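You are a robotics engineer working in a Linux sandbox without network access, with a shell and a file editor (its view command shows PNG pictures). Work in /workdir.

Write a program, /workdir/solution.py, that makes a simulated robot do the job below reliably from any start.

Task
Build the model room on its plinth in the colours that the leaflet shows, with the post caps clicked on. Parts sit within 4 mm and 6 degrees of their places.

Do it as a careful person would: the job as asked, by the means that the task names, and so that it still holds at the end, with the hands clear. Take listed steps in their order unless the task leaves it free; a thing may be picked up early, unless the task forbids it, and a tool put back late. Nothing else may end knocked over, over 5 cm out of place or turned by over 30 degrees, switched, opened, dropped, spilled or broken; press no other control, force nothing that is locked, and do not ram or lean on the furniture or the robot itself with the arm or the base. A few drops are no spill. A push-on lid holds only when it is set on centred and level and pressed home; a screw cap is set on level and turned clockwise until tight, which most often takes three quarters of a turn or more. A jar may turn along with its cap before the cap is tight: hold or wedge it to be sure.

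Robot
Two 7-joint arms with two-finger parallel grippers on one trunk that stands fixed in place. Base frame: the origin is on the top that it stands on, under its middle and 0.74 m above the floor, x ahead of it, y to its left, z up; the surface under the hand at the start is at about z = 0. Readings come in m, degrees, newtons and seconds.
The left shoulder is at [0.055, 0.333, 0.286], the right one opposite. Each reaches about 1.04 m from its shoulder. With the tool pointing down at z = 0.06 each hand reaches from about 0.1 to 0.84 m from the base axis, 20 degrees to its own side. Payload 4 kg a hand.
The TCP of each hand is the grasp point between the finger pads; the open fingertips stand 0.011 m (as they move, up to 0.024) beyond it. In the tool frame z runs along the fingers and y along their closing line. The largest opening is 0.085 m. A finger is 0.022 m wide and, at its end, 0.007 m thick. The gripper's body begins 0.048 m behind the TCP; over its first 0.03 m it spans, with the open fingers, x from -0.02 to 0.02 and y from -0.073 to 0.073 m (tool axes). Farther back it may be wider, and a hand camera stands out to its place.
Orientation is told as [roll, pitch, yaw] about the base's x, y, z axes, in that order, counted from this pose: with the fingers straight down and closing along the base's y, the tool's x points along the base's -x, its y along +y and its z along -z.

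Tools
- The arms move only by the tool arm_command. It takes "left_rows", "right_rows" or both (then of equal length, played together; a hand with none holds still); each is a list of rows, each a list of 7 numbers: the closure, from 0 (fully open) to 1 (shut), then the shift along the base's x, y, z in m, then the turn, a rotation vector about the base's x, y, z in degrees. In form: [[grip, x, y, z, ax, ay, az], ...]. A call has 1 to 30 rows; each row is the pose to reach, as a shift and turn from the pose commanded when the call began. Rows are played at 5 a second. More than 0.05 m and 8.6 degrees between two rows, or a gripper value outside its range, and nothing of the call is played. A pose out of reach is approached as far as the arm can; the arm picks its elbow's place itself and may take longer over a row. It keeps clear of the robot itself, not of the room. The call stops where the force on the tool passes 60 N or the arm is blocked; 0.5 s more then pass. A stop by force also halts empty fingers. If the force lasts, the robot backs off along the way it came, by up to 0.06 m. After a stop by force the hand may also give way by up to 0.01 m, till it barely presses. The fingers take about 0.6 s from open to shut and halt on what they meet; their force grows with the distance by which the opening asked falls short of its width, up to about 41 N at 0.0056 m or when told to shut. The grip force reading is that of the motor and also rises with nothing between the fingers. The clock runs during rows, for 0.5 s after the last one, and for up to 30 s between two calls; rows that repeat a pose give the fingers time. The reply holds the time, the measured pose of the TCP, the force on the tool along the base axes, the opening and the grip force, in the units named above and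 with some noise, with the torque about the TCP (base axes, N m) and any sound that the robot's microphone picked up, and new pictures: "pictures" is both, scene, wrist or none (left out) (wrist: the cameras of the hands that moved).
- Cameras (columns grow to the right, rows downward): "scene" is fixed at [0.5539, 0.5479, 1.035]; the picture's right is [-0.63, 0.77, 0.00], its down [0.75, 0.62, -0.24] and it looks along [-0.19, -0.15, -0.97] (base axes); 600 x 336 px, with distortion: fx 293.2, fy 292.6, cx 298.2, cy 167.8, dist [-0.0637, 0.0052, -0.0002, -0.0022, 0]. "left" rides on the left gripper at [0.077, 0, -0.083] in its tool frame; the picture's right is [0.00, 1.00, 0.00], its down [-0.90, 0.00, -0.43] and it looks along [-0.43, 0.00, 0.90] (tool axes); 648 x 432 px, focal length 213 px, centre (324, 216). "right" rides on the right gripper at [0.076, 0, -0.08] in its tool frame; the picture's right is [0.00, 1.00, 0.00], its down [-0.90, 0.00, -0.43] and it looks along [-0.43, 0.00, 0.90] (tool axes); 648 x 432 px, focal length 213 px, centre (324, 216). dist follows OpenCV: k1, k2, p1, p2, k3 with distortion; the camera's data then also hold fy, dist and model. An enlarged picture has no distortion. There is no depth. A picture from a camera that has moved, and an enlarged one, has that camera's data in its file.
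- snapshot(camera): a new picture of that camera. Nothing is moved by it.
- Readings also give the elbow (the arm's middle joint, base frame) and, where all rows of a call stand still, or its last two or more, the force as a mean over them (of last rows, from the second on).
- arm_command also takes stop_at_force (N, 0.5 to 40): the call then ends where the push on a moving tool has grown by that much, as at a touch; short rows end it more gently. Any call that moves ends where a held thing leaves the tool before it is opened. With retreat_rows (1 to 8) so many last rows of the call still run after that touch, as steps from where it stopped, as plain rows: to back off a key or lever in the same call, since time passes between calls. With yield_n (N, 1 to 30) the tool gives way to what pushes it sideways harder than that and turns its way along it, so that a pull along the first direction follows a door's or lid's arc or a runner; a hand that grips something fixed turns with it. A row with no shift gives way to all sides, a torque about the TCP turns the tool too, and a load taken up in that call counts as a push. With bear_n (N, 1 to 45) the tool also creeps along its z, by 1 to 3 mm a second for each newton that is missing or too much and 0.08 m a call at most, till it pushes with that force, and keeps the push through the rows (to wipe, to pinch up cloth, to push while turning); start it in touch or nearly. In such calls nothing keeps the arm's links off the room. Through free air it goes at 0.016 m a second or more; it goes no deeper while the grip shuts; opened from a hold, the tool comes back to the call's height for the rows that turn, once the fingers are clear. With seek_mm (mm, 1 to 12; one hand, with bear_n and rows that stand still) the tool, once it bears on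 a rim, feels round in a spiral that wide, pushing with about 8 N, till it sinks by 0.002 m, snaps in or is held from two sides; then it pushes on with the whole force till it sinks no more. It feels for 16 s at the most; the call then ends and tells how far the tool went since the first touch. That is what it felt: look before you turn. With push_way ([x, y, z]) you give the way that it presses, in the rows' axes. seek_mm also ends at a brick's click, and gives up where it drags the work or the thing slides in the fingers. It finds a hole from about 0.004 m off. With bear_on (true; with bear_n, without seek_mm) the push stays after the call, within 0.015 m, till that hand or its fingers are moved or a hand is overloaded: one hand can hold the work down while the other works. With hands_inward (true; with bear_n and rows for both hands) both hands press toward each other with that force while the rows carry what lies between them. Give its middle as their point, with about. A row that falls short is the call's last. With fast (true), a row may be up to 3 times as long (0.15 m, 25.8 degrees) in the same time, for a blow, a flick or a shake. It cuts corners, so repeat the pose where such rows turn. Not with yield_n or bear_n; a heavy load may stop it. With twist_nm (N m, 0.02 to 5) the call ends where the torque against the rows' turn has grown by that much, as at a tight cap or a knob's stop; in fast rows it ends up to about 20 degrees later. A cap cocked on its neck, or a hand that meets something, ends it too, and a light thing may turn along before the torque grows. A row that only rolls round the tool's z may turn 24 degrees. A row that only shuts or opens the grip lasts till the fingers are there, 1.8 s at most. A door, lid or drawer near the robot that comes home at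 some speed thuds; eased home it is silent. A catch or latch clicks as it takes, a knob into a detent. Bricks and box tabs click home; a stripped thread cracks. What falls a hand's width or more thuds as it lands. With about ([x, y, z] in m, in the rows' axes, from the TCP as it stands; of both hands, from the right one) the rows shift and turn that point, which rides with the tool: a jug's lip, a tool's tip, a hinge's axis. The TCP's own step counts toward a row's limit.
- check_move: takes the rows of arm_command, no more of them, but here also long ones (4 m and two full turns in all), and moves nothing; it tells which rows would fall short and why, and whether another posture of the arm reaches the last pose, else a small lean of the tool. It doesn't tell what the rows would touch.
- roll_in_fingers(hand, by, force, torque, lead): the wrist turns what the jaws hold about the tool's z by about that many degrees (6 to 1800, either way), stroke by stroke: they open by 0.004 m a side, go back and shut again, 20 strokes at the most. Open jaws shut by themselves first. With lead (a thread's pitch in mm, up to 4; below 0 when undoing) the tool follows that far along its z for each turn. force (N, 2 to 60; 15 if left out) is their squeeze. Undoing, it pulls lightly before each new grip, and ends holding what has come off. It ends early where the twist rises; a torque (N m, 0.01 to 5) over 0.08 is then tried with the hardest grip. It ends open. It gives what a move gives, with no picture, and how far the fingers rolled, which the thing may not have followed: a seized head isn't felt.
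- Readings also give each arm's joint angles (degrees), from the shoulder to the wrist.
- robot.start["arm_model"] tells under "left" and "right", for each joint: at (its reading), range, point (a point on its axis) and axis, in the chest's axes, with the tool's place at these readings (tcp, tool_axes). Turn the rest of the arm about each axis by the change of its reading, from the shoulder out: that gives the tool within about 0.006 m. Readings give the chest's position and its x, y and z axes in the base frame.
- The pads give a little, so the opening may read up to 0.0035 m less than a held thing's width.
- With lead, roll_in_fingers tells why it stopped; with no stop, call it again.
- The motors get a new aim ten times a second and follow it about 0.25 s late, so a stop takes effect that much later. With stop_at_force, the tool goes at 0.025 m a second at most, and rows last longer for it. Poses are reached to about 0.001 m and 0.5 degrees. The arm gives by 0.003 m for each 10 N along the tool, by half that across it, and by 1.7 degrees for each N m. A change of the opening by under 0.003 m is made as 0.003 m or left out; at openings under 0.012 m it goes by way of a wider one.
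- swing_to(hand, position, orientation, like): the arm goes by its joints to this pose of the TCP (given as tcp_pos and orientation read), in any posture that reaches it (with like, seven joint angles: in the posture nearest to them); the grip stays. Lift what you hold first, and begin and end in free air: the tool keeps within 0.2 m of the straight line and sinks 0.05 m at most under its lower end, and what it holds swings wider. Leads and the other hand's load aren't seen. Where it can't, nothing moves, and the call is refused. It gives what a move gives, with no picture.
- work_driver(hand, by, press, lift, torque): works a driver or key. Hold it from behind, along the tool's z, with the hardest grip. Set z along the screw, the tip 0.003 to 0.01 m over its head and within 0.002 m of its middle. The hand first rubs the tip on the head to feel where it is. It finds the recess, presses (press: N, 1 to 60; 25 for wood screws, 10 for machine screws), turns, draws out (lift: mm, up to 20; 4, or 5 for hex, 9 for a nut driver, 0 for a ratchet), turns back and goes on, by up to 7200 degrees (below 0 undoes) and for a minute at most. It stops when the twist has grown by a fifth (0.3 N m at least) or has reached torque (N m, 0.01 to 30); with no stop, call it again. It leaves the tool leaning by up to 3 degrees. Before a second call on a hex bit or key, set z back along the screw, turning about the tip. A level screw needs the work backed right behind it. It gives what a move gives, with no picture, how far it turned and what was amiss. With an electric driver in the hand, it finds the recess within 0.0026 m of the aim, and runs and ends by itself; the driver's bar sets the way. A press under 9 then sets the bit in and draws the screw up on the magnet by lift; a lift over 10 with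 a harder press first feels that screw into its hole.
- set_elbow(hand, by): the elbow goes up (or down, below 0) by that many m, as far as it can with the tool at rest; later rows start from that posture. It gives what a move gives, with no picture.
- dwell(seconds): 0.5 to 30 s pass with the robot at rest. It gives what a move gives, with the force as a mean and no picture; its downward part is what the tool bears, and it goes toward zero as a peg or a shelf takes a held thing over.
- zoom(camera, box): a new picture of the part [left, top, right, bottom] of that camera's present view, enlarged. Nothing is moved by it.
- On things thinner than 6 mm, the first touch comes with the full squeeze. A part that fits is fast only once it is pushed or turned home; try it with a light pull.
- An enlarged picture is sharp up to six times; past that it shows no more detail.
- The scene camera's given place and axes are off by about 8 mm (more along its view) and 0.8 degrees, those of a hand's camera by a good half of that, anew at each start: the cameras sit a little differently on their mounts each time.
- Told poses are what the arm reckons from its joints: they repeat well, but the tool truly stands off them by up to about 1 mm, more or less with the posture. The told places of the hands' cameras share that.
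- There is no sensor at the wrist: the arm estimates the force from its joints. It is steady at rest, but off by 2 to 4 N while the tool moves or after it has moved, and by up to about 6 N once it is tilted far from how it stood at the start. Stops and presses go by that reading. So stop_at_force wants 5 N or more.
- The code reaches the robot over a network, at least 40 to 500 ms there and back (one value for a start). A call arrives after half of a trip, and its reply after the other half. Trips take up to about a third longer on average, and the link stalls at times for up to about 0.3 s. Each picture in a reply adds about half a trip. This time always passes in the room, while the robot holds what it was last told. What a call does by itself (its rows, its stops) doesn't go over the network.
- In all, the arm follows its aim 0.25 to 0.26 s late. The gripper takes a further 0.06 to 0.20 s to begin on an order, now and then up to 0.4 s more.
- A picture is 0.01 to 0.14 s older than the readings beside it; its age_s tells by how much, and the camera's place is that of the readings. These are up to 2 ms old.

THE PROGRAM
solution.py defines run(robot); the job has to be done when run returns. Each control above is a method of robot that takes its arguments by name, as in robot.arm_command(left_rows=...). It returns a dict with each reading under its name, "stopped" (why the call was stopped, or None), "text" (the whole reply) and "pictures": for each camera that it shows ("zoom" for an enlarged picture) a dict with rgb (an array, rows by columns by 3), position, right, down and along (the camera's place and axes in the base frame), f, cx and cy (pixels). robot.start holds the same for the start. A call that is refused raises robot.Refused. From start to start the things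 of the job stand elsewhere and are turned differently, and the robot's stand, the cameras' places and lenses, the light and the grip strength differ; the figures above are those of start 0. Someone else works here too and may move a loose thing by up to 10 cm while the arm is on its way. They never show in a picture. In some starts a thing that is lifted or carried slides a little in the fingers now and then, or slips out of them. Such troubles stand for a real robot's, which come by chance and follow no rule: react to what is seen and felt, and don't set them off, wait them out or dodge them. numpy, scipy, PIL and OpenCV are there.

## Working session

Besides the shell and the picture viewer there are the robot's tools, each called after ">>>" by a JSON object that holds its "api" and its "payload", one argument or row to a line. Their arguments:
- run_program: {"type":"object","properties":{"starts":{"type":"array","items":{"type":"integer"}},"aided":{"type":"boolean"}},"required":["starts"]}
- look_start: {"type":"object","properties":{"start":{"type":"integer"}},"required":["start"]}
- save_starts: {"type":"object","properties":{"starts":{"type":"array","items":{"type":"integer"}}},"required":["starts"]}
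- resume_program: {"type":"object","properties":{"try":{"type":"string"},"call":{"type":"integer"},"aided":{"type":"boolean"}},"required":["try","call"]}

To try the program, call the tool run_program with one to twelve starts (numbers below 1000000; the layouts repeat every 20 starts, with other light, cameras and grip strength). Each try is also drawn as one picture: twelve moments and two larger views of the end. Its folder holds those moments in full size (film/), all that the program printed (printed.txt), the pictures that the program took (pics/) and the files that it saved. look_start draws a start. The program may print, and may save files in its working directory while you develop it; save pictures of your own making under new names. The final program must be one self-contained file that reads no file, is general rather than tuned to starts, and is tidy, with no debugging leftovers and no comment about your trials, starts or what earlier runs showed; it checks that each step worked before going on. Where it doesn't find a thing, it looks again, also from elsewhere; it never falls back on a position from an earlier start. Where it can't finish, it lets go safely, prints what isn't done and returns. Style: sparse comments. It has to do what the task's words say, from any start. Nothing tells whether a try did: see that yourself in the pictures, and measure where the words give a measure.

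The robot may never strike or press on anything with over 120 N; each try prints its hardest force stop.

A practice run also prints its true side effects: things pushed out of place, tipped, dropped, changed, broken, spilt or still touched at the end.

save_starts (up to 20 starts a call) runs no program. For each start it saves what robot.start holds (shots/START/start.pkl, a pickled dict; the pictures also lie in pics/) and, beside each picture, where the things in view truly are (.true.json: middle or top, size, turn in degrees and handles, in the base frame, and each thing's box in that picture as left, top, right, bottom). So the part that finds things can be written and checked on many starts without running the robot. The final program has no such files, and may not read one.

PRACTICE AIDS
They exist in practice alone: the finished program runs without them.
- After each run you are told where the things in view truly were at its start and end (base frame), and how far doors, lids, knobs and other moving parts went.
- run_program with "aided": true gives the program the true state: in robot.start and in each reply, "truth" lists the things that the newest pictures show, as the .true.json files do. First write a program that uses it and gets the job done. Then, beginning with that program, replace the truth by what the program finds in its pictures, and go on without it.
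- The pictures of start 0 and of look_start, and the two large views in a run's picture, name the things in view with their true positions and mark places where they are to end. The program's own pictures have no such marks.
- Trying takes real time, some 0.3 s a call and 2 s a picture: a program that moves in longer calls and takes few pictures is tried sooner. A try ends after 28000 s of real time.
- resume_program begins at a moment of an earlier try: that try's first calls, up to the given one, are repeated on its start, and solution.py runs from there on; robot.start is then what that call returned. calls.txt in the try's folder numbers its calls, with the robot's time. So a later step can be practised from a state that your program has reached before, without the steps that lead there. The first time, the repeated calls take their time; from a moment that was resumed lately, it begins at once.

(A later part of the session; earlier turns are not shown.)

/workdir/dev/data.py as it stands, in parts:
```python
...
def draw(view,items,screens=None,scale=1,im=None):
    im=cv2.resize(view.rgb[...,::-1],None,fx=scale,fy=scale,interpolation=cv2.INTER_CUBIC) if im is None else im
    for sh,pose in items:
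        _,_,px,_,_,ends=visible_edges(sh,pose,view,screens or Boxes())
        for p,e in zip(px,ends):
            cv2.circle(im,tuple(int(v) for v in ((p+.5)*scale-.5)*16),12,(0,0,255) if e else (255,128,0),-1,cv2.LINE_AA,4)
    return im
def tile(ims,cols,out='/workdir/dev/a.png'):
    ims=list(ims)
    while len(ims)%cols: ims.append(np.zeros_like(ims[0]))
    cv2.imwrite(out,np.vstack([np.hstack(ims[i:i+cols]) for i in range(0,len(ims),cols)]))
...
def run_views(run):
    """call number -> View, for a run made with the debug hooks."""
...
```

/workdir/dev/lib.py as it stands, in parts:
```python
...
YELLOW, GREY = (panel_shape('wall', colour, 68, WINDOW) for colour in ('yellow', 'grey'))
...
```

>>> {"api": "run_program", "payload": {
  "starts": [95,115,181,91,94,98,116,80,82,83,84,85],
  "aided": true
}}

```text
start 95: the program ran to its end; ended at 1000 s after 462 calls; force stops 0; side effects: none; picture: runs/039_start95/film.png
truly, at the start (base frame, m): model plinth middle [0.263, 0.347, 0.011], turned 11.0 degrees; grooved post middle [0.28, 0.536, 0.085], turned 90.0 degrees; grooved post middle [0.28, 0.59, 0.085], turned 90.0 degrees; grooved post middle [0.28, 0.644, 0.085], turned 90.0 degrees; green dado panel middle [0.367, 0.103, 0.029], turned 72.0 degrees; blue dado panel middle [0.409, 0.089, 0.029], turned 72.0 degrees; dado rail middle [0.395, 0.59, 0.015], turned 90.0 degrees; dado rail middle [0.44, 0.59, 0.015], turned 90.0 degrees; yellow window wall middle [0.242, 0.143, 0.042], turned 72.0 degrees; pink clock wall middle [0.325, 0.116, 0.042], turned 72.0 degrees; post cap middle [0.34, 0.534, 0.017], turned 90.0 degrees; post cap middle [0.34, 0.59, 0.017], turned 90.0 degrees; post cap middle [0.271, 0.497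, 0.009], turned 93.0 degrees; post rack middle [0.355, 0.59, 0.014], turned 90.0 degrees; grey window wall middle [0.284, 0.13, 0.042], turned 72.0 degrees; wall panel rack middle [0.325, 0.116, 0.01], turned 72.0 degrees
truly, at the end (base frame, m): model plinth middle [0.384, 0.365, 0.011], turned 11.0 degrees; grooved post middle [0.299, 0.422, 0.08], turned -79.0 degrees; grooved post middle [0.327, 0.281, 0.08], turned 11.0 degrees; grooved post middle [0.44, 0.45, 0.08], turned 11.0 degrees; green dado panel middle [0.37, 0.436, 0.043], turned -169.0 degrees; blue dado panel middle [0.313, 0.352, 0.043], turned -79.0 degrees; dado rail middle [0.314, 0.351, 0.071], turned -79.0 degrees; dado rail middle [0.37, 0.436, 0.071], turned 11.0 degrees; yellow window wall middle [0.369, 0.435, 0.112], turned -169.0 degrees; pink clock wall middle [0.313, 0.351, 0.112], turned 101.0 degrees; post cap middle [0.299, 0.422, 0.157], turned -134.0 degrees; post cap middle [0.44, 0.45, 0.157], turned 101.0 degrees; post cap middle [0.327, 0.281, 0.157], turned -61.0 degrees; dose collar middle [0.23, -0.255, 0.007], turned 90.0 degrees; grey window wall middle [0.283, 0.13, 0.042], turned 72.0 degrees; plunger knob middle [0.227, -0.18, 0.013], turned 90.0 degrees
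The model room is built.

start 115: the program ran to its end; ended at 884 s after 464 calls; force stops 0; side effects: none; picture: runs/039_start115/film.png
truly, at the start (base frame, m): model plinth middle [0.263, 0.347, 0.011], turned 11.0 degrees; grooved post middle [0.28, 0.536, 0.085], turned 90.0 degrees; grooved post middle [0.28, 0.59, 0.085], turned 90.0 degrees; grooved post middle [0.28, 0.644, 0.085], turned 90.0 degrees; green dado panel middle [0.367, 0.103, 0.029], turned 72.0 degrees; blue dado panel middle [0.409, 0.089, 0.029], turned 72.0 degrees; dado rail middle [0.395, 0.59, 0.015], turned 90.0 degrees; dado rail middle [0.44, 0.59, 0.015], turned 90.0 degrees; yellow window wall middle [0.242, 0.143, 0.042], turned 72.0 degrees; pink clock wall middle [0.325, 0.116, 0.042], turned 72.0 degrees; post cap middle [0.34, 0.534, 0.017], turned 90.0 degrees; post cap middle [0.34, 0.59, 0.017], turned 90.0 degrees; post cap middle [0.271, 0.497, 0.009], turned 93.0 degrees; grey window wall middle [0.284, 0.13, 0.042], turned 72.0 degrees; wall panel rack middle [0.325, 0.116, 0.01], turned 72.0 degrees; post rack middle [0.355, 0.59, 0.014], turned 90.0 degrees
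truly, at the end (base frame, m): model plinth middle [0.378, 0.34, 0.011], turned 11.0 degrees; grooved post middle [0.294, 0.397, 0.08], turned 101.0 degrees; grooved post middle [0.436, 0.425, 0.08], turned -79.0 degrees; grooved post middle [0.321, 0.256, 0.08], turned -79.0 degrees; green dado panel middle [0.365, 0.411, 0.043], turned 11.0 degrees; blue dado panel middle [0.308, 0.326, 0.043], turned -79.0 degrees; dado rail middle [0.308, 0.326, 0.071], turned 101.0 degrees; dado rail middle [0.365, 0.411, 0.071], turned 11.0 degrees; yellow window wall middle [0.364, 0.411, 0.112], turned -169.0 degrees; pink clock wall middle [0.308, 0.327, 0.112], turned 101.0 degrees; post cap middle [0.294, 0.397, 0.157], turned 131.0 degrees; post cap middle [0.436, 0.425, 0.157], turned 116.0 degrees; post cap middle [0.321, 0.256, 0.157], turned -59.0 degrees; dose collar middle [0.23, -0.255, 0.007], turned 90.0 degrees; grey window wall middle [0.283, 0.13, 0.042], turned 72.0 degrees; plunger knob middle [0.227, -0.18, 0.013], turned 90.0 degrees
The model room is built.

start 181: the program ran to its end; ended at 990 s after 514 calls; force stops 0; side effects: none; picture: runs/039_start181/film.png
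truly, at the start (base frame, m): model plinth middle [0.246, 0.408, 0.011], turned -180.0 degrees; grooved post middle [0.17, 0.214, 0.085], turned -90.0 degrees; grooved post middle [0.17, 0.16, 0.085], turned -90.0 degrees; grooved post middle [0.17, 0.106, 0.085], turned -90.0 degrees; green dado panel middle [0.031, 0.638, 0.029], turned -86.0 degrees; blue dado panel middle [-0.013, 0.635, 0.029], turned -86.0 degrees; dado rail middle [0.055, 0.16, 0.015], turned -90.0 degrees; dado rail middle [0.01, 0.16, 0.015], turned -90.0 degrees; yellow window wall middle [0.162, 0.647, 0.042], turned -86.0 degrees; pink clock wall middle [0.074, 0.641, 0.042], turned -86.0 degrees; post cap middle [0.11, 0.216, 0.017], turned -90.0 degrees; teal t-shirt middle [0.383, 0.6, 0.032], its own corners (two of the hem, then the upper outer ends) [[0.304, 0.595, 0.001], [0.376, 0.604, 0.001], [0.432, 0.501, 0.001], [0.328, 0.676, 0.001]], the middle of its top edge [0.467, 0.577, 0.005], 20% lying open; folded teal t-shirt middle [0.33, 0.025, 0.031], turned -89.0 degrees; folded teal t-shirt middle [0.34, 0.029, 0.01], turned -91.0 degrees; leaflet middle [0.647, 0.355, 0.133], turned -92.0 degrees; roller sleeve middle [0.325, -0.175, 0.051], turned -90.0 degrees
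truly, at the end (base frame, m): model plinth middle [0.35, 0.381, 0.011], turned 178.0 degrees; grooved post middle [0.419, 0.307, 0.08], turned 88.0 degrees; grooved post middle [0.425, 0.45, 0.08], turned 88.0 degrees; grooved post middle [0.275, 0.312, 0.08], turned -2.0 degrees; green dado panel middle [0.348, 0.31, 0.043], turned 178.0 degrees; blue dado panel middle [0.422, 0.379, 0.043], turned -92.0 degrees; dado rail middle [0.422, 0.378, 0.071], turned 88.0 degrees; dado rail middle [0.348, 0.309, 0.071], turned -2.0 degrees; yellow window wall middle [0.348, 0.309, 0.112], turned 178.0 degrees; pink clock wall middle [0.422, 0.379, 0.112], turned -92.0 degrees; post cap middle [0.419, 0.307, 0.157], turned -107.0 degrees; post cap middle [0.275, 0.312, 0.157], turned -28.0 degrees; post cap middle [0.425, 0.45, 0.157], turned -165.0 degrees; roller frame middle [0.362, -0.39, 0.093], turned 0.0 degrees; roller sleeve middle [0.325, -0.175, 0.051], turned -90.0 degrees; flanged roller hub middle [0.305, -0.29, 0.009], turned -90.0 degrees
The model room is built.

start 91: the program ran to its end; ended at 1210 s after 544 calls; force stops 0; side effects: none; picture: runs/039_start91/film.png
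truly, at the start (base frame, m): model plinth middle [0.396, 0.329, 0.011], turned -79.0 degrees; grooved post middle [0.28, 0.536, 0.085], turned 90.0 degrees; grooved post middle [0.28, 0.59, 0.085], turned 90.0 degrees; grooved post middle [0.28, 0.644, 0.085], turned 90.0 degrees; green dado panel middle [0.377, 0.072, 0.029], turned 86.0 degrees; blue dado panel middle [0.421, 0.069, 0.029], turned 86.0 degrees; dado rail middle [0.395, 0.59, 0.015], turned 90.0 degrees; dado rail middle [0.478, 0.523, 0.006], turned -94.0 degrees; yellow window wall middle [0.245, 0.081, 0.042], turned 86.0 degrees; pink clock wall middle [0.333, 0.075, 0.042], turned 86.0 degrees; post cap middle [0.237, 0.554, 0.011], turned 82.0 degrees; post cap middle [0.316, 0.593, 0.017], turned 90.0 degrees; post cap middle [0.35, 0.549, 0.017], turned 145.0 degrees; grey window wall middle [0.289, 0.078, 0.042], turned 86.0 degrees; wall panel rack middle [0.333, 0.075, 0.01], turned 86.0 degrees; pump barrel middle [0.19, -0.1, 0.048], turned 90.0 degrees
truly, at the end (base frame, m): model plinth middle [0.396, 0.329, 0.011], turned -79.0 degrees; grooved post middle [0.312, 0.386, 0.08], turned -79.0 degrees; grooved post middle [0.48, 0.272, 0.08], turned -80.0 degrees; grooved post middle [0.453, 0.413, 0.08], turned 101.0 degrees; green dado panel middle [0.467, 0.343, 0.043], turned 101.0 degrees; blue dado panel middle [0.383, 0.4, 0.043], turned -169.0 degrees; dado rail middle [0.467, 0.342, 0.071], turned 101.0 degrees; dado rail middle [0.383, 0.4, 0.071], turned -169.0 degrees; yellow window wall middle [0.467, 0.343, 0.112], turned -79.0 degrees; pink clock wall middle [0.383, 0.4, 0.112], turned -169.0 degrees; post cap middle [0.312, 0.386, 0.157], turned 92.0 degrees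; post cap middle [0.48, 0.272, 0.157], turned 11.0 degrees; post cap middle [0.454, 0.413, 0.158], turned -44.0 degrees; dose collar middle [0.23, -0.255, 0.007], turned 90.0 degrees; plunger knob middle [0.227, -0.18, 0.013], turned 90.0 degrees; grey window wall middle [0.289, 0.078, 0.042], turned 86.0 degrees
post cap 1: the cap is not in its place
The model room is built.

start 94: the program ran to its end; ended at 1815 s after 1093 calls; force stops 0; side effects: model wall yellow on the floor; picture: runs/039_start94/film.png
truly, at the start (base frame, m): model plinth middle [0.397, 0.373, 0.011], turned 86.0 degrees; grooved post middle [0.28, 0.536, 0.085], turned 90.0 degrees; grooved post middle [0.28, 0.59, 0.085], turned 90.0 degrees; grooved post middle [0.28, 0.644, 0.085], turned 90.0 degrees; green dado panel middle [0.372, 0.101, 0.029], turned 82.0 degrees; blue dado panel middle [0.416, 0.095, 0.029], turned 82.0 degrees; dado rail middle [0.395, 0.59, 0.015], turned 90.0 degrees; dado rail middle [0.44, 0.59, 0.015], turned 90.0 degrees; yellow window wall middle [0.241, 0.119, 0.042], turned 82.0 degrees; pink clock wall middle [0.328, 0.107, 0.042], turned 82.0 degrees; post cap middle [0.353, 0.656, 0.017], turned -64.0 degrees; post cap middle [0.24, 0.526, 0.013], turned -97.0 degrees; post cap middle [0.359, 0.587, 0.017], turned 161.0 degrees; grey window wall middle [0.285, 0.113, 0.042], turned 82.0 degrees; wall panel rack middle [0.328, 0.107, 0.01], turned 82.0 degrees; post rack middle [0.355, 0.59, 0.014], turned 90.0 degrees
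truly, at the end (base frame, m): model plinth middle [0.397, 0.373, 0.011], turned 86.0 degrees; grooved post middle [0.464, 0.296, 0.08], turned -94.0 degrees; grooved post middle [0.321, 0.306, 0.08], turned -4.0 degrees; grooved post middle [0.331, 0.45, 0.08], turned 176.0 degrees; green dado panel middle [0.326, 0.378, 0.043], turned -94.0 degrees; blue dado panel middle [0.393, 0.301, 0.043], turned 176.0 degrees; dado rail middle [0.393, 0.301, 0.071], turned -4.0 degrees; dado rail middle [0.326, 0.378, 0.071], turned 86.0 degrees; pink clock wall middle [0.393, 0.301, 0.112], turned 176.0 degrees; post cap middle [0.353, 0.655, 0.017], turned -64.0 degrees; post cap middle [0.24, 0.526, 0.013], turned -98.0 degrees; post cap middle [0.359, 0.587, 0.017], turned 161.0 degrees; dose collar middle [0.23, -0.255, 0.007], turned 90.0 degrees; grey window wall middle [0.285, 0.113, 0.042], turned 82.0 degrees; plunger knob middle [0.227, -0.18, 0.013], turned 90.0 degrees; barrel cap middle [0.16, -0.22, 0.009], turned 90.0 degrees
post 2: the part slipped out of the fingers
yellow window wall: the wall has shifted too far in the fingers
yellow window wall: the part slipped out of the fingers
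yellow window wall: no yellow wall was found
yellow window wall: no yellow wall was found
yellow window wall: the left hand did not get where it was sent
yellow window wall: no yellow wall was found
yellow window wall: no yellow wall was found
yellow window wall: no yellow wall was found
yellow window wall: no yellow wall was found
yellow window wall: no yellow wall was found
yellow window wall: no yellow wall was found
yellow window wall: no yellow wall was found
Not done: yellow window wall, post cap 1, post cap 2, post cap 3

start 98: the program ran to its end; ended at 995 s after 486 calls; force stops 0; side effects: none; picture: runs/039_start98/film.png
truly, at the start (base frame, m): model plinth middle [0.231, 0.378, 0.011], turned 96.0 degrees; grooved post middle [0.28, 0.536, 0.085], turned 90.0 degrees; grooved post middle [0.28, 0.59, 0.085], turned 90.0 degrees; grooved post middle [0.28, 0.644, 0.085], turned 90.0 degrees; green dado panel middle [0.38, 0.076, 0.029], turned 64.0 degrees; blue dado panel middle [0.419, 0.057, 0.029], turned 64.0 degrees; dado rail middle [0.439, 0.496, 0.007], turned 3.0 degrees; dado rail middle [0.426, 0.675, 0.014], turned -148.0 degrees; yellow window wall middle [0.261, 0.134, 0.042], turned 64.0 degrees; pink clock wall middle [0.34, 0.095, 0.042], turned 64.0 degrees; post cap middle [0.236, 0.517, 0.009], turned -178.0 degrees; post cap middle [0.473, 0.536, 0.012], turned -2.0 degrees; post cap middle [0.34, 0.515, 0.017], turned -138.0 degrees; grey window wall middle [0.301, 0.115, 0.042], turned 64.0 degrees; wall panel rack middle [0.34, 0.095, 0.01], turned 64.0 degrees; post rack middle [0.355, 0.59, 0.014], turned 90.0 degrees
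truly, at the end (base frame, m): model plinth middle [0.386, 0.348, 0.011], turned 93.0 degrees; grooved post middle [0.319, 0.271, 0.08], turned -87.0 degrees; grooved post middle [0.31, 0.415, 0.08], turned 93.0 degrees; grooved post middle [0.463, 0.28, 0.08], turned -87.0 degrees; green dado panel middle [0.315, 0.344, 0.043], turned 93.0 degrees; blue dado panel middle [0.391, 0.276, 0.043], turned -177.0 degrees; dado rail middle [0.314, 0.343, 0.071], turned -87.0 degrees; dado rail middle [0.391, 0.275, 0.071], turned -177.0 degrees; yellow window wall middle [0.315, 0.343, 0.112], turned -87.0 degrees; pink clock wall middle [0.39, 0.275, 0.112], turned -177.0 degrees; post cap middle [0.463, 0.28, 0.157], turned 171.0 degrees; post cap middle [0.31, 0.415, 0.157], turned -87.0 degrees; post cap middle [0.319, 0.271, 0.157], turned -149.0 degrees; dose collar middle [0.23, -0.255, 0.007], turned 90.0 degrees; grey window wall middle [0.301, 0.115, 0.042], turned 64.0 degrees; plunger knob middle [0.227, -0.18, 0.013], turned 90.0 degrees
post 3: the part slipped out of the fingers
The model room is built.

start 116: the program ran to its end; ended at 1179 s after 526 calls; force stops 0; side effects: none; picture: runs/039_start116/film.png
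truly, at the start (base frame, m): model plinth middle [0.29, 0.358, 0.011], turned -177.0 degrees; grooved post middle [0.28, 0.536, 0.085], turned 90.0 degrees; grooved post middle [0.28, 0.59, 0.085], turned 90.0 degrees; grooved post middle [0.28, 0.644, 0.085], turned 90.0 degrees; green dado panel middle [0.396, 0.062, 0.029], turned 86.0 degrees; blue dado panel middle [0.44, 0.059, 0.029], turned 86.0 degrees; dado rail middle [0.395, 0.59, 0.015], turned 90.0 degrees; dado rail middle [0.48, 0.616, 0.006], turned 97.0 degrees; yellow window wall middle [0.265, 0.07, 0.042], turned 86.0 degrees; pink clock wall middle [0.353, 0.065, 0.042], turned 86.0 degrees; post cap middle [0.366, 0.479, 0.01], turned 9.0 degrees; post cap middle [0.338, 0.556, 0.017], turned 94.0 degrees; post cap middle [0.47, 0.506, 0.013], turned 4.0 degrees; grey window wall middle [0.309, 0.068, 0.042], turned 86.0 degrees; wall panel rack middle [0.353, 0.065, 0.01], turned 86.0 degrees; post rack middle [0.355, 0.59, 0.014], turned 90.0 degrees
truly, at the end (base frame, m): model plinth middle [0.335, 0.335, 0.011], turned -178.0 degrees; grooved post middle [0.409, 0.265, 0.08], turned 92.0 degrees; grooved post middle [0.265, 0.26, 0.08], turned 2.0 degrees; grooved post middle [0.405, 0.409, 0.08], turned -178.0 degrees; green dado panel middle [0.337, 0.263, 0.043], turned -179.0 degrees; blue dado panel middle [0.407, 0.336, 0.043], turned 92.0 degrees; dado rail middle [0.408, 0.337, 0.071], turned -88.0 degrees; dado rail middle [0.337, 0.263, 0.071], turned -179.0 degrees; yellow window wall middle [0.337, 0.263, 0.112], turned -178.0 degrees; pink clock wall middle [0.408, 0.336, 0.112], turned -88.0 degrees; post cap middle [0.409, 0.265, 0.157], turned -39.0 degrees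; post cap middle [0.265, 0.26, 0.157], turned 8.0 degrees; post cap middle [0.405, 0.409, 0.157], turned 146.0 degrees; dose collar middle [0.23, -0.255, 0.007], turned 90.0 degrees; plunger knob middle [0.227, -0.18, 0.013], turned 90.0 degrees; barrel cap middle [0.16, -0.22, 0.009], turned 90.0 degrees
The model room is built.

start 80: the program ran to its end; ended at 886 s after 481 calls; force stops 0; side effects: none; picture: runs/039_start80/film.png
truly, at the start (base frame, m): model plinth middle [0.314, 0.338, 0.011], turned -12.0 degrees; grooved post middle [0.33, 0.536, 0.085], turned 90.0 degrees; grooved post middle [0.33, 0.59, 0.085], turned 90.0 degrees; grooved post middle [0.33, 0.644, 0.085], turned 90.0 degrees; green dado panel middle [0.442, 0.068, 0.029], turned 75.0 degrees; blue dado panel middle [0.484, 0.057, 0.029], turned 75.0 degrees; dado rail middle [0.445, 0.59, 0.015], turned 90.0 degrees; dado rail middle [0.49, 0.59, 0.015], turned 90.0 degrees; yellow window wall middle [0.314, 0.101, 0.042], turned 75.0 degrees; pink clock wall middle [0.399, 0.079, 0.042], turned 75.0 degrees; post cap middle [0.375, 0.536, 0.017], turned -103.0 degrees; post cap middle [0.29, 0.503, 0.009], turned -59.0 degrees; post cap middle [0.39, 0.646, 0.017], turned 90.0 degrees; grey window wall middle [0.357, 0.09, 0.042], turned 75.0 degrees; wall panel rack middle [0.399, 0.079, 0.01], turned 75.0 degrees; post rack middle [0.405, 0.59, 0.014], turned 90.0 degrees
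truly, at the end (base frame, m): model plinth middle [0.383, 0.345, 0.011], turned -12.0 degrees; grooved post middle [0.297, 0.291, 0.08], turned -12.0 degrees; grooved post middle [0.468, 0.4, 0.08], turned -11.0 degrees; grooved post middle [0.328, 0.431, 0.08], turned -102.0 degrees; green dado panel middle [0.398, 0.416, 0.043], turned 167.0 degrees; blue dado panel middle [0.313, 0.361, 0.043], turned 78.0 degrees; dado rail middle [0.398, 0.416, 0.071], turned -12.0 degrees; dado rail middle [0.313, 0.361, 0.071], turned 78.0 degrees; yellow window wall middle [0.398, 0.415, 0.112], turned 167.0 degrees; pink clock wall middle [0.312, 0.361, 0.112], turned 78.0 degrees; post cap middle [0.328, 0.431, 0.158], turned -115.0 degrees; post cap middle [0.297, 0.291, 0.158], turned -41.0 degrees; post cap middle [0.468, 0.4, 0.157], turned 78.0 degrees; dose collar middle [0.28, -0.255, 0.007], turned 90.0 degrees; plunger knob middle [0.277, -0.18, 0.013], turned 90.0 degrees; stirring paddle middle [0.135, -0.245, 0.061], turned 90.0 degrees
The model room is built.

start 82: the program ran to its end; ended at 980 s after 477 calls; force stops 0; side effects: none; picture: runs/039_start82/film.png
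truly, at the start (base frame, m): model plinth middle [0.366, 0.348, 0.011], turned 12.0 degrees; grooved post middle [0.28, 0.536, 0.085], turned 90.0 degrees; grooved post middle [0.28, 0.59, 0.085], turned 90.0 degrees; grooved post middle [0.28, 0.644, 0.085], turned 90.0 degrees; green dado panel middle [0.414, 0.063, 0.029], turned 84.0 degrees; blue dado panel middle [0.457, 0.059, 0.029], turned 84.0 degrees; dado rail middle [0.395, 0.59, 0.015], turned 90.0 degrees; dado rail middle [0.485, 0.57, 0.006], turned 81.0 degrees; yellow window wall middle [0.282, 0.077, 0.042], turned 84.0 degrees; pink clock wall middle [0.37, 0.068, 0.042], turned 84.0 degrees; post cap middle [0.357, 0.519, 0.017], turned -91.0 degrees; post cap middle [0.34, 0.59, 0.017], turned 90.0 degrees; post cap middle [0.458, 0.684, 0.009], turned 87.0 degrees; grey window wall middle [0.326, 0.072, 0.042], turned 84.0 degrees; wall panel rack middle [0.37, 0.068, 0.01], turned 84.0 degrees; post rack middle [0.355, 0.59, 0.014], turned 90.0 degrees
truly, at the end (base frame, m): model plinth middle [0.384, 0.344, 0.011], turned 12.0 degrees; grooved post middle [0.299, 0.4, 0.08], turned 102.0 degrees; grooved post middle [0.44, 0.429, 0.08], turned -78.0 degrees; grooved post middle [0.329, 0.259, 0.08], turned 12.0 degrees; green dado panel middle [0.37, 0.414, 0.043], turned -168.0 degrees; blue dado panel middle [0.314, 0.329, 0.043], turned -78.0 degrees; dado rail middle [0.369, 0.414, 0.071], turned 12.0 degrees; dado rail middle [0.314, 0.329, 0.071], turned -78.0 degrees; yellow window wall middle [0.369, 0.414, 0.112], turned -168.0 degrees; pink clock wall middle [0.314, 0.33, 0.112], turned 102.0 degrees; post cap middle [0.44, 0.429, 0.157], turned -65.0 degrees; post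 cap middle [0.299, 0.4, 0.157], turned 102.0 degrees; post cap middle [0.329, 0.259, 0.157], turned 124.0 degrees; dose collar middle [0.23, -0.255, 0.007], turned 90.0 degrees; plunger knob middle [0.227, -0.18, 0.013], turned 90.0 degrees; grey window wall middle [0.326, 0.073, 0.042], turned 84.0 degrees
The model room is built.

start 83: the program ran to its end; ended at 878 s after 452 calls; force stops 0; side effects: none; picture: runs/039_start83/film.png
truly, at the start (base frame, m): model plinth middle [0.355, 0.353, 0.011], turned 29.0 degrees; grooved post middle [0.28, 0.536, 0.085], turned 90.0 degrees; grooved post middle [0.28, 0.59, 0.085], turned 90.0 degrees; grooved post middle [0.28, 0.644, 0.085], turned 90.0 degrees; green dado panel middle [0.4, 0.077, 0.029], turned 105.0 degrees; blue dado panel middle [0.442, 0.088, 0.029], turned 105.0 degrees; dado rail middle [0.395, 0.59, 0.015], turned 90.0 degrees; dado rail middle [0.44, 0.59, 0.015], turned 90.0 degrees; yellow window wall middle [0.273, 0.042, 0.042], turned 105.0 degrees; pink clock wall middle [0.358, 0.065, 0.042], turned 105.0 degrees; post cap middle [0.34, 0.534, 0.017], turned 90.0 degrees; post cap middle [0.354, 0.58, 0.017], turned 71.0 degrees; post cap middle [0.357, 0.629, 0.017], turned -132.0 degrees; grey window wall middle [0.315, 0.054, 0.042], turned 105.0 degrees; wall panel rack middle [0.358, 0.065, 0.01], turned 105.0 degrees; post rack middle [0.355, 0.59, 0.014], turned 90.0 degrees
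truly, at the end (base frame, m): model plinth middle [0.373, 0.351, 0.011], turned 29.0 degrees; grooved post middle [0.346, 0.254, 0.08], turned 29.0 degrees; grooved post middle [0.401, 0.449, 0.08], turned -61.0 degrees; grooved post middle [0.275, 0.379, 0.08], turned 29.0 degrees; green dado panel middle [0.338, 0.415, 0.043], turned -151.0 degrees; blue dado panel middle [0.31, 0.317, 0.043], turned 119.0 degrees; dado rail middle [0.338, 0.415, 0.071], turned 29.0 degrees; dado rail middle [0.31, 0.316, 0.071], turned 119.0 degrees; yellow window wall middle [0.338, 0.414, 0.112], turned -151.0 degrees; pink clock wall middle [0.311, 0.317, 0.112], turned 119.0 degrees; post cap middle [0.275, 0.379, 0.157], turned -1.0 degrees; post cap middle [0.346, 0.254, 0.157], turned 85.0 degrees; post cap middle [0.401, 0.449, 0.157], turned -147.0 degrees; dose collar middle [0.23, -0.255, 0.007], turned 90.0 degrees; plunger knob middle [0.227, -0.18, 0.013], turned 90.0 degrees; barrel cap middle [0.16, -0.22, 0.009], turned 90.0 degrees
The model room is built.

start 84: the program ran to its end; ended at 1190 s after 550 calls; force stops 0; side effects: none; picture: runs/039_start84/film.png
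truly, at the start (base frame, m): model plinth middle [0.366, 0.36, 0.011], turned -138.0 degrees; grooved post middle [0.28, 0.536, 0.085], turned 90.0 degrees; grooved post middle [0.28, 0.59, 0.085], turned 90.0 degrees; grooved post middle [0.28, 0.644, 0.085], turned 90.0 degrees; green dado panel middle [0.403, 0.077, 0.029], turned 85.0 degrees; blue dado panel middle [0.447, 0.073, 0.029], turned 85.0 degrees; dado rail middle [0.395, 0.59, 0.015], turned 90.0 degrees; dado rail middle [0.44, 0.59, 0.015], turned 90.0 degrees; yellow window wall middle [0.272, 0.088, 0.042], turned 85.0 degrees; pink clock wall middle [0.359, 0.08, 0.042], turned 85.0 degrees; post cap middle [0.34, 0.534, 0.017], turned 90.0 degrees; post cap middle [0.34, 0.59, 0.017], turned 90.0 degrees; post cap middle [0.34, 0.646, 0.017], turned 90.0 degrees; grey window wall middle [0.316, 0.084, 0.042], turned 85.0 degrees; wall panel rack middle [0.359, 0.08, 0.01], turned 85.0 degrees; post rack middle [0.355, 0.59, 0.014], turned 90.0 degrees
truly, at the end (base frame, m): model plinth middle [0.366, 0.36, 0.011], turned -138.0 degrees; grooved post middle [0.361, 0.258, 0.08], turned -48.0 degrees; grooved post middle [0.372, 0.461, 0.08], turned 42.0 degrees; grooved post middle [0.468, 0.354, 0.08], turned 42.0 degrees; green dado panel middle [0.415, 0.306, 0.043], turned -138.0 degrees; blue dado panel middle [0.42, 0.408, 0.043], turned 132.0 degrees; dado rail middle [0.415, 0.306, 0.071], turned 42.0 degrees; dado rail middle [0.42, 0.407, 0.071], turned -48.0 degrees; yellow window wall middle [0.414, 0.306, 0.112], turned -138.0 degrees; pink clock wall middle [0.42, 0.408, 0.112], turned 132.0 degrees; post cap middle [0.361, 0.258, 0.157], turned 147.0 degrees; post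 cap middle [0.372, 0.461, 0.157], turned -153.0 degrees; post cap middle [0.468, 0.354, 0.157], turned 12.0 degrees; dose collar middle [0.23, -0.255, 0.007], turned 90.0 degrees; plunger knob middle [0.227, -0.18, 0.013], turned 90.0 degrees; grey window wall middle [0.316, 0.084, 0.042], turned 85.0 degrees
right dado rail: the rail would not go in
The model room is built.

start 85: the program ran to its end; ended at 886 s after 458 calls; force stops 0; side effects: none; picture: runs/039_start85/film.png
truly, at the start (base frame, m): model plinth middle [0.307, 0.333, 0.011], turned -178.0 degrees; grooved post middle [0.283, 0.544, 0.085], turned 85.0 degrees; grooved post middle [0.288, 0.598, 0.085], turned 85.0 degrees; grooved post middle [0.292, 0.652, 0.085], turned 85.0 degrees; green dado panel middle [0.365, 0.119, 0.029], turned 122.0 degrees; blue dado panel middle [0.403, 0.142, 0.029], turned 122.0 degrees; dado rail middle [0.402, 0.589, 0.015], turned 85.0 degrees; dado rail middle [0.447, 0.585, 0.015], turned 85.0 degrees; yellow window wall middle [0.253, 0.05, 0.042], turned 122.0 degrees; pink clock wall middle [0.328, 0.096, 0.042], turned 122.0 degrees; post cap middle [0.343, 0.537, 0.017], turned 85.0 degrees; post cap middle [0.348, 0.593, 0.017], turned 85.0 degrees; post cap middle [0.352, 0.649, 0.017], turned 85.0 degrees; grey window wall middle [0.29, 0.073, 0.042], turned 122.0 degrees; post rack middle [0.363, 0.592, 0.014], turned 85.0 degrees; wall panel rack middle [0.328, 0.096, 0.01], turned 122.0 degrees
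truly, at the end (base frame, m): model plinth middle [0.339, 0.314, 0.011], turned -178.0 degrees; grooved post middle [0.414, 0.245, 0.08], turned -88.0 degrees; grooved post middle [0.408, 0.389, 0.08], turned -178.0 degrees; grooved post middle [0.27, 0.239, 0.08], turned 2.0 degrees; green dado panel middle [0.342, 0.242, 0.043], turned -178.0 degrees; blue dado panel middle [0.411, 0.318, 0.043], turned 92.0 degrees; dado rail middle [0.342, 0.242, 0.071], turned 2.0 degrees; dado rail middle [0.411, 0.317, 0.071], turned -87.0 degrees; yellow window wall middle [0.342, 0.242, 0.112], turned -178.0 degrees; pink clock wall middle [0.411, 0.317, 0.112], turned -88.0 degrees; post cap middle [0.414, 0.245, 0.157], turned 132.0 degrees; post cap middle [0.408, 0.389, 0.157], turned -167.0 degrees; post cap middle [0.27, 0.239, 0.157], turned 57.0 degrees; dose collar middle [0.23, -0.255, 0.007], turned 90.0 degrees; plunger knob middle [0.227, -0.18, 0.013], turned 90.0 degrees; grey window wall middle [0.29, 0.073, 0.042], turned 122.0 degrees
The model room is built.
```

```bash
cd /workdir; awk '/=========== yellow/{f=1} f' runs/039_start94/log.txt | cut -c1-210 | head -30
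```

```text
[319] do =========== yellow window wall t=639 cpu=75
[325]  inspect -> 
       wall/yel q1.01 s0.80 n457 (241.5,118.8,43.4)y82.1t0.0 true(241,119,42)y82t0
[325]  pick wall/yel q1.01 s0.80 n457 (241.5,118.8,43.4)y82.1t0.0 true(241,119,42)y82t0 grip(-1,0,28) pitch10 cost0.9 open22
[330]  pick -> w0.0059
[335]   !! measure_hold Askew('the wall has shifted too far in the fingers')
[337] put_aside left
[339]   > arm l  (378.0,815.8,172.4) F (-0.6,0.4,-1.9) w 0.0 the held thing left the tool; the commanded pose is now the measured o thud, thud
[339]  !! put_aside Dropped('the part slipped out of the fingers')
[340]  > arm r  (359.3,-329.9,329.4) F (-2.0,0.4,0.5) w 0.0851  thud
[342] do =========== yellow window wall t=682 cpu=78
[348]  inspect -> 
[368]  sweep -> cap/go1.08(354,656) cap/go1.05(360,587) cap/go0.96(242,526) wall/gr0.41(-83,38) cap/go0.36(81,-121)
[380]  sweep -> cap/go1.07(354,656) cap/go1.06(361,587) cap/go0.82(248,528) cap/go0.43(77,-124)
[402]  sweep -> cap/go1.06(354,656) cap/go1.03(360,587) cap/go0.98(242,526) cap/go0.38(82,-120) wall/gr0.27(-41,11) wall/gr0.27(35,6)
[416]  sweep -> cap/go1.05(354,656) cap/go1.02(360,588) cap/go0.87(242,526) wall/ye0.32(256,843)
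[416]  !! do Trouble('no yellow wall was found')
[419] do =========== yellow window wall t=792 cpu=94
[425]  inspect -> 
[445]  sweep -> cap/go1.08(354,656) cap/go1.04(360,587) cap/go1.03(242,526) wall/gr0.54(-80,37) cap/go0.37(80,-120)
[457]  sweep -> cap/go1.06(354,655) cap/go1.04(360,587) cap/go0.78(241,526) cap/go0.47(253,527) cap/go0.44(79,-122) wall/ye0.29(214,846) wall/gr0.26(288,115) cap/go0.26(158,874)
[463]  inspect -> 
[485]  sweep -> cap/go1.05(354,656) cap/go1.02(360,587) cap/go0.94(242,526) cap/go0.32(80,-120)
[499]  sweep -> cap/go1.06(354,656) cap/go1.03(360,587) cap/go0.88(242,526)
[499]  !! do Trouble('no yellow wall was found')
[502] do =========== yellow window wall t=921 cpu=115
[522]  sweep -> cap/go1.08(354,656) cap/go1.04(360,587) cap/go0.89(242,526) wall/gr0.57(-80,37) cap/go0.50(104,881) cap/go0.48(80,-122)
[523]   !! inspect Trouble('the left hand did not get where it was sent')
[526] do =========== yellow window wall t=954 cpu=120
[526]   untwist left [  3.6 -47.6 -63.4 102.8 -42.   99.9 -57.4]
```

```bash
cd /workdir; awk -F'[][]' '$2>=325 && $2<=342' runs/039_start94/moves.txt | cut -c1-190; cd dev; cat > t71.py <<'EOF'
from t27 import *
V=run_views('039_start94')
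ims=[]
for k in (334,335):
    v=V[k]; m=v.m; print(k,[ (t['centre'],t['yaw'],t['tilt']) for t in m['truth'] if 'yellow' in t['name']], np.round(m['tool'][:3,3],4), np.round(m['tool'][:3,:3],2).tolist())
    ims.append(draw(v,[(YELLOW,m['tool']@m['held'][1])]))
ims.append(draw(V[327],[]))
tile(ims,3)
EOF
python3 t71.py
```

```text
[326] arm l  (241.2,118.5,114.6) F (1.3,-1.0,-0.7) w 0.022   J(30,24,-34,126,26,46,15)
[328] arm l  (241.8,117.0,114.9) F (0.7,-0.4,-0.4) w 0.022   J(30,24,-34,125,26,46,15)
[329] arm l stop=7 (241.4,117.2,71.7) F (0.4,-0.3,0.3) w 0.022   J(35,30,-29,128,33,38,8)
[330] arm l  (241.4,117.2,71.7) F (0.2,0.4,1.1) w 0.0059   J(35,30,-29,128,33,38,8)
[331] arm l  (240.9,117.6,99.4) F (1.4,0.3,-0.6) w 0.0059   J(32,26,-32,127,29,43,12)
[332] arm l  (355.8,348.1,247.9) F (-0.5,-1.8,-3.3) w 0.0059   J(-13,4,-2,115,-8,64,-50)
[333] arm l  (370.9,379.7,238.1) F (-0.3,-0.9,-0.3) w 0.0059   J(-16,8,3,112,-11,64,-62)
[336] arm r  (359.4,-329.9,329.5) F (-2.0,0.3,0.4) w 0.0851   J(23,-2,23,104,1,78,120)
[337] arm l  (370.8,378.9,268.5) F (0.1,-1.0,-2.4) w 0.0059   J(-16,6,3,109,-10,69,-64)
[338] arm l  (377.9,816.2,319.5) F (1.7,-0.9,-2.4) w 0.0059   J(-52,39,11,48,-7,93,4)
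[339] arm l  (378.0,815.8,172.4) F (-0.6,0.4,-1.9) w 0.0 the held thing left the tool; the commanded pose is now the measured o thud, thud J(-51,43,11,68,-8,69,5)
[340] arm r  (359.3,-329.9,329.4) F (-2.0,0.4,0.5) w 0.0851  thud J(23,-2,23,104,1,78,120)
[341] arm l  (377.9,815.6,172.1) F (-0.5,0.2,-2.3) w 0.0101   J(-51,43,11,68,-8,69,5)
[342] arm l  (378.4,815.8,205.2) F (-0.1,-0.5,-1.2) w 0.0101   J(-51,41,11,65,-7,74,5)
334 [([0.371, 0.379, 0.18], -94.0, 0)] [0.3709 0.3797 0.2381] [[0.07, 1.0, -0.01], [0.98, -0.07, -0.17], [-0.17, 0.0, -0.99]]
335 [([0.371, 0.378, 0.18], -94.0, 0)] [0.3709 0.3797 0.2381] [[0.07, 1.0, -0.01], [0.98, -0.07, -0.17], [-0.17, 0.0, -0.99]]
```

View /workdir/dev/a.png

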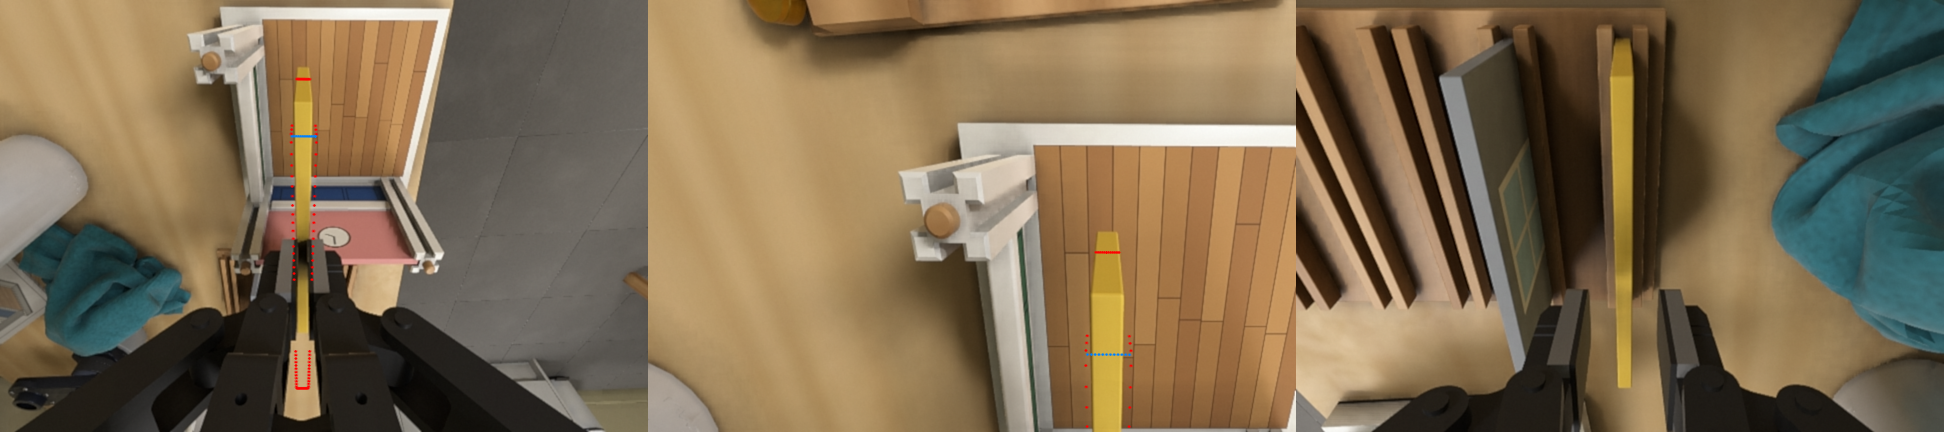

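```bash
cd /workdir && ls dev/src && wc -l dev/src/* && cat dev/ed.py && cat dev/t71.py
```

```text
p1_geometry.py
p2_parts.py
p3_vision.py
p4_arm.py
p5_plan.py
p6_job.py
p7_build.py
   194 dev/src/p1_geometry.py
   182 dev/src/p2_parts.py
   440 dev/src/p3_vision.py
   264 dev/src/p4_arm.py
   171 dev/src/p5_plan.py
   276 dev/src/p6_job.py
   552 dev/src/p7_build.py
  2079 total
def sub(name, a, b):
    import glob
    path = name if '/' in name else glob.glob(f'/workdir/dev/src/{name}*.py')[0]
    s = open(path).read(); assert s.count(a) == 1, (path, a[:60], s.count(a)); open(path, 'w').write(s.replace(a, b))
def between(name, a, b, new):
    import glob
    path = name if '/' in name else glob.glob(f'/workdir/dev/src/{name}*.py')[0]
    s = open(path).read(); assert s.count(a) == 1, (path, a[:60], s.count(a)); i = s.index(a); j = s.index(b, i + 1) if b else len(s)
    open(path, 'w').write(s[:i] + new + s[j:])
from t27 import *
V=run_views('039_start94')
ims=[]
for k in (334,335):
    v=V[k]; m=v.m; print(k,[ (t['centre'],t['yaw'],t['tilt']) for t in m['truth'] if 'yellow' in t['name']], np.round(m['tool'][:3,3],4), np.round(m['tool'][:3,:3],2).tolist())
    ims.append(draw(v,[(YELLOW,m['tool']@m['held'][1])]))
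ims.append(draw(V[327],[]))
tile(ims,3)
```

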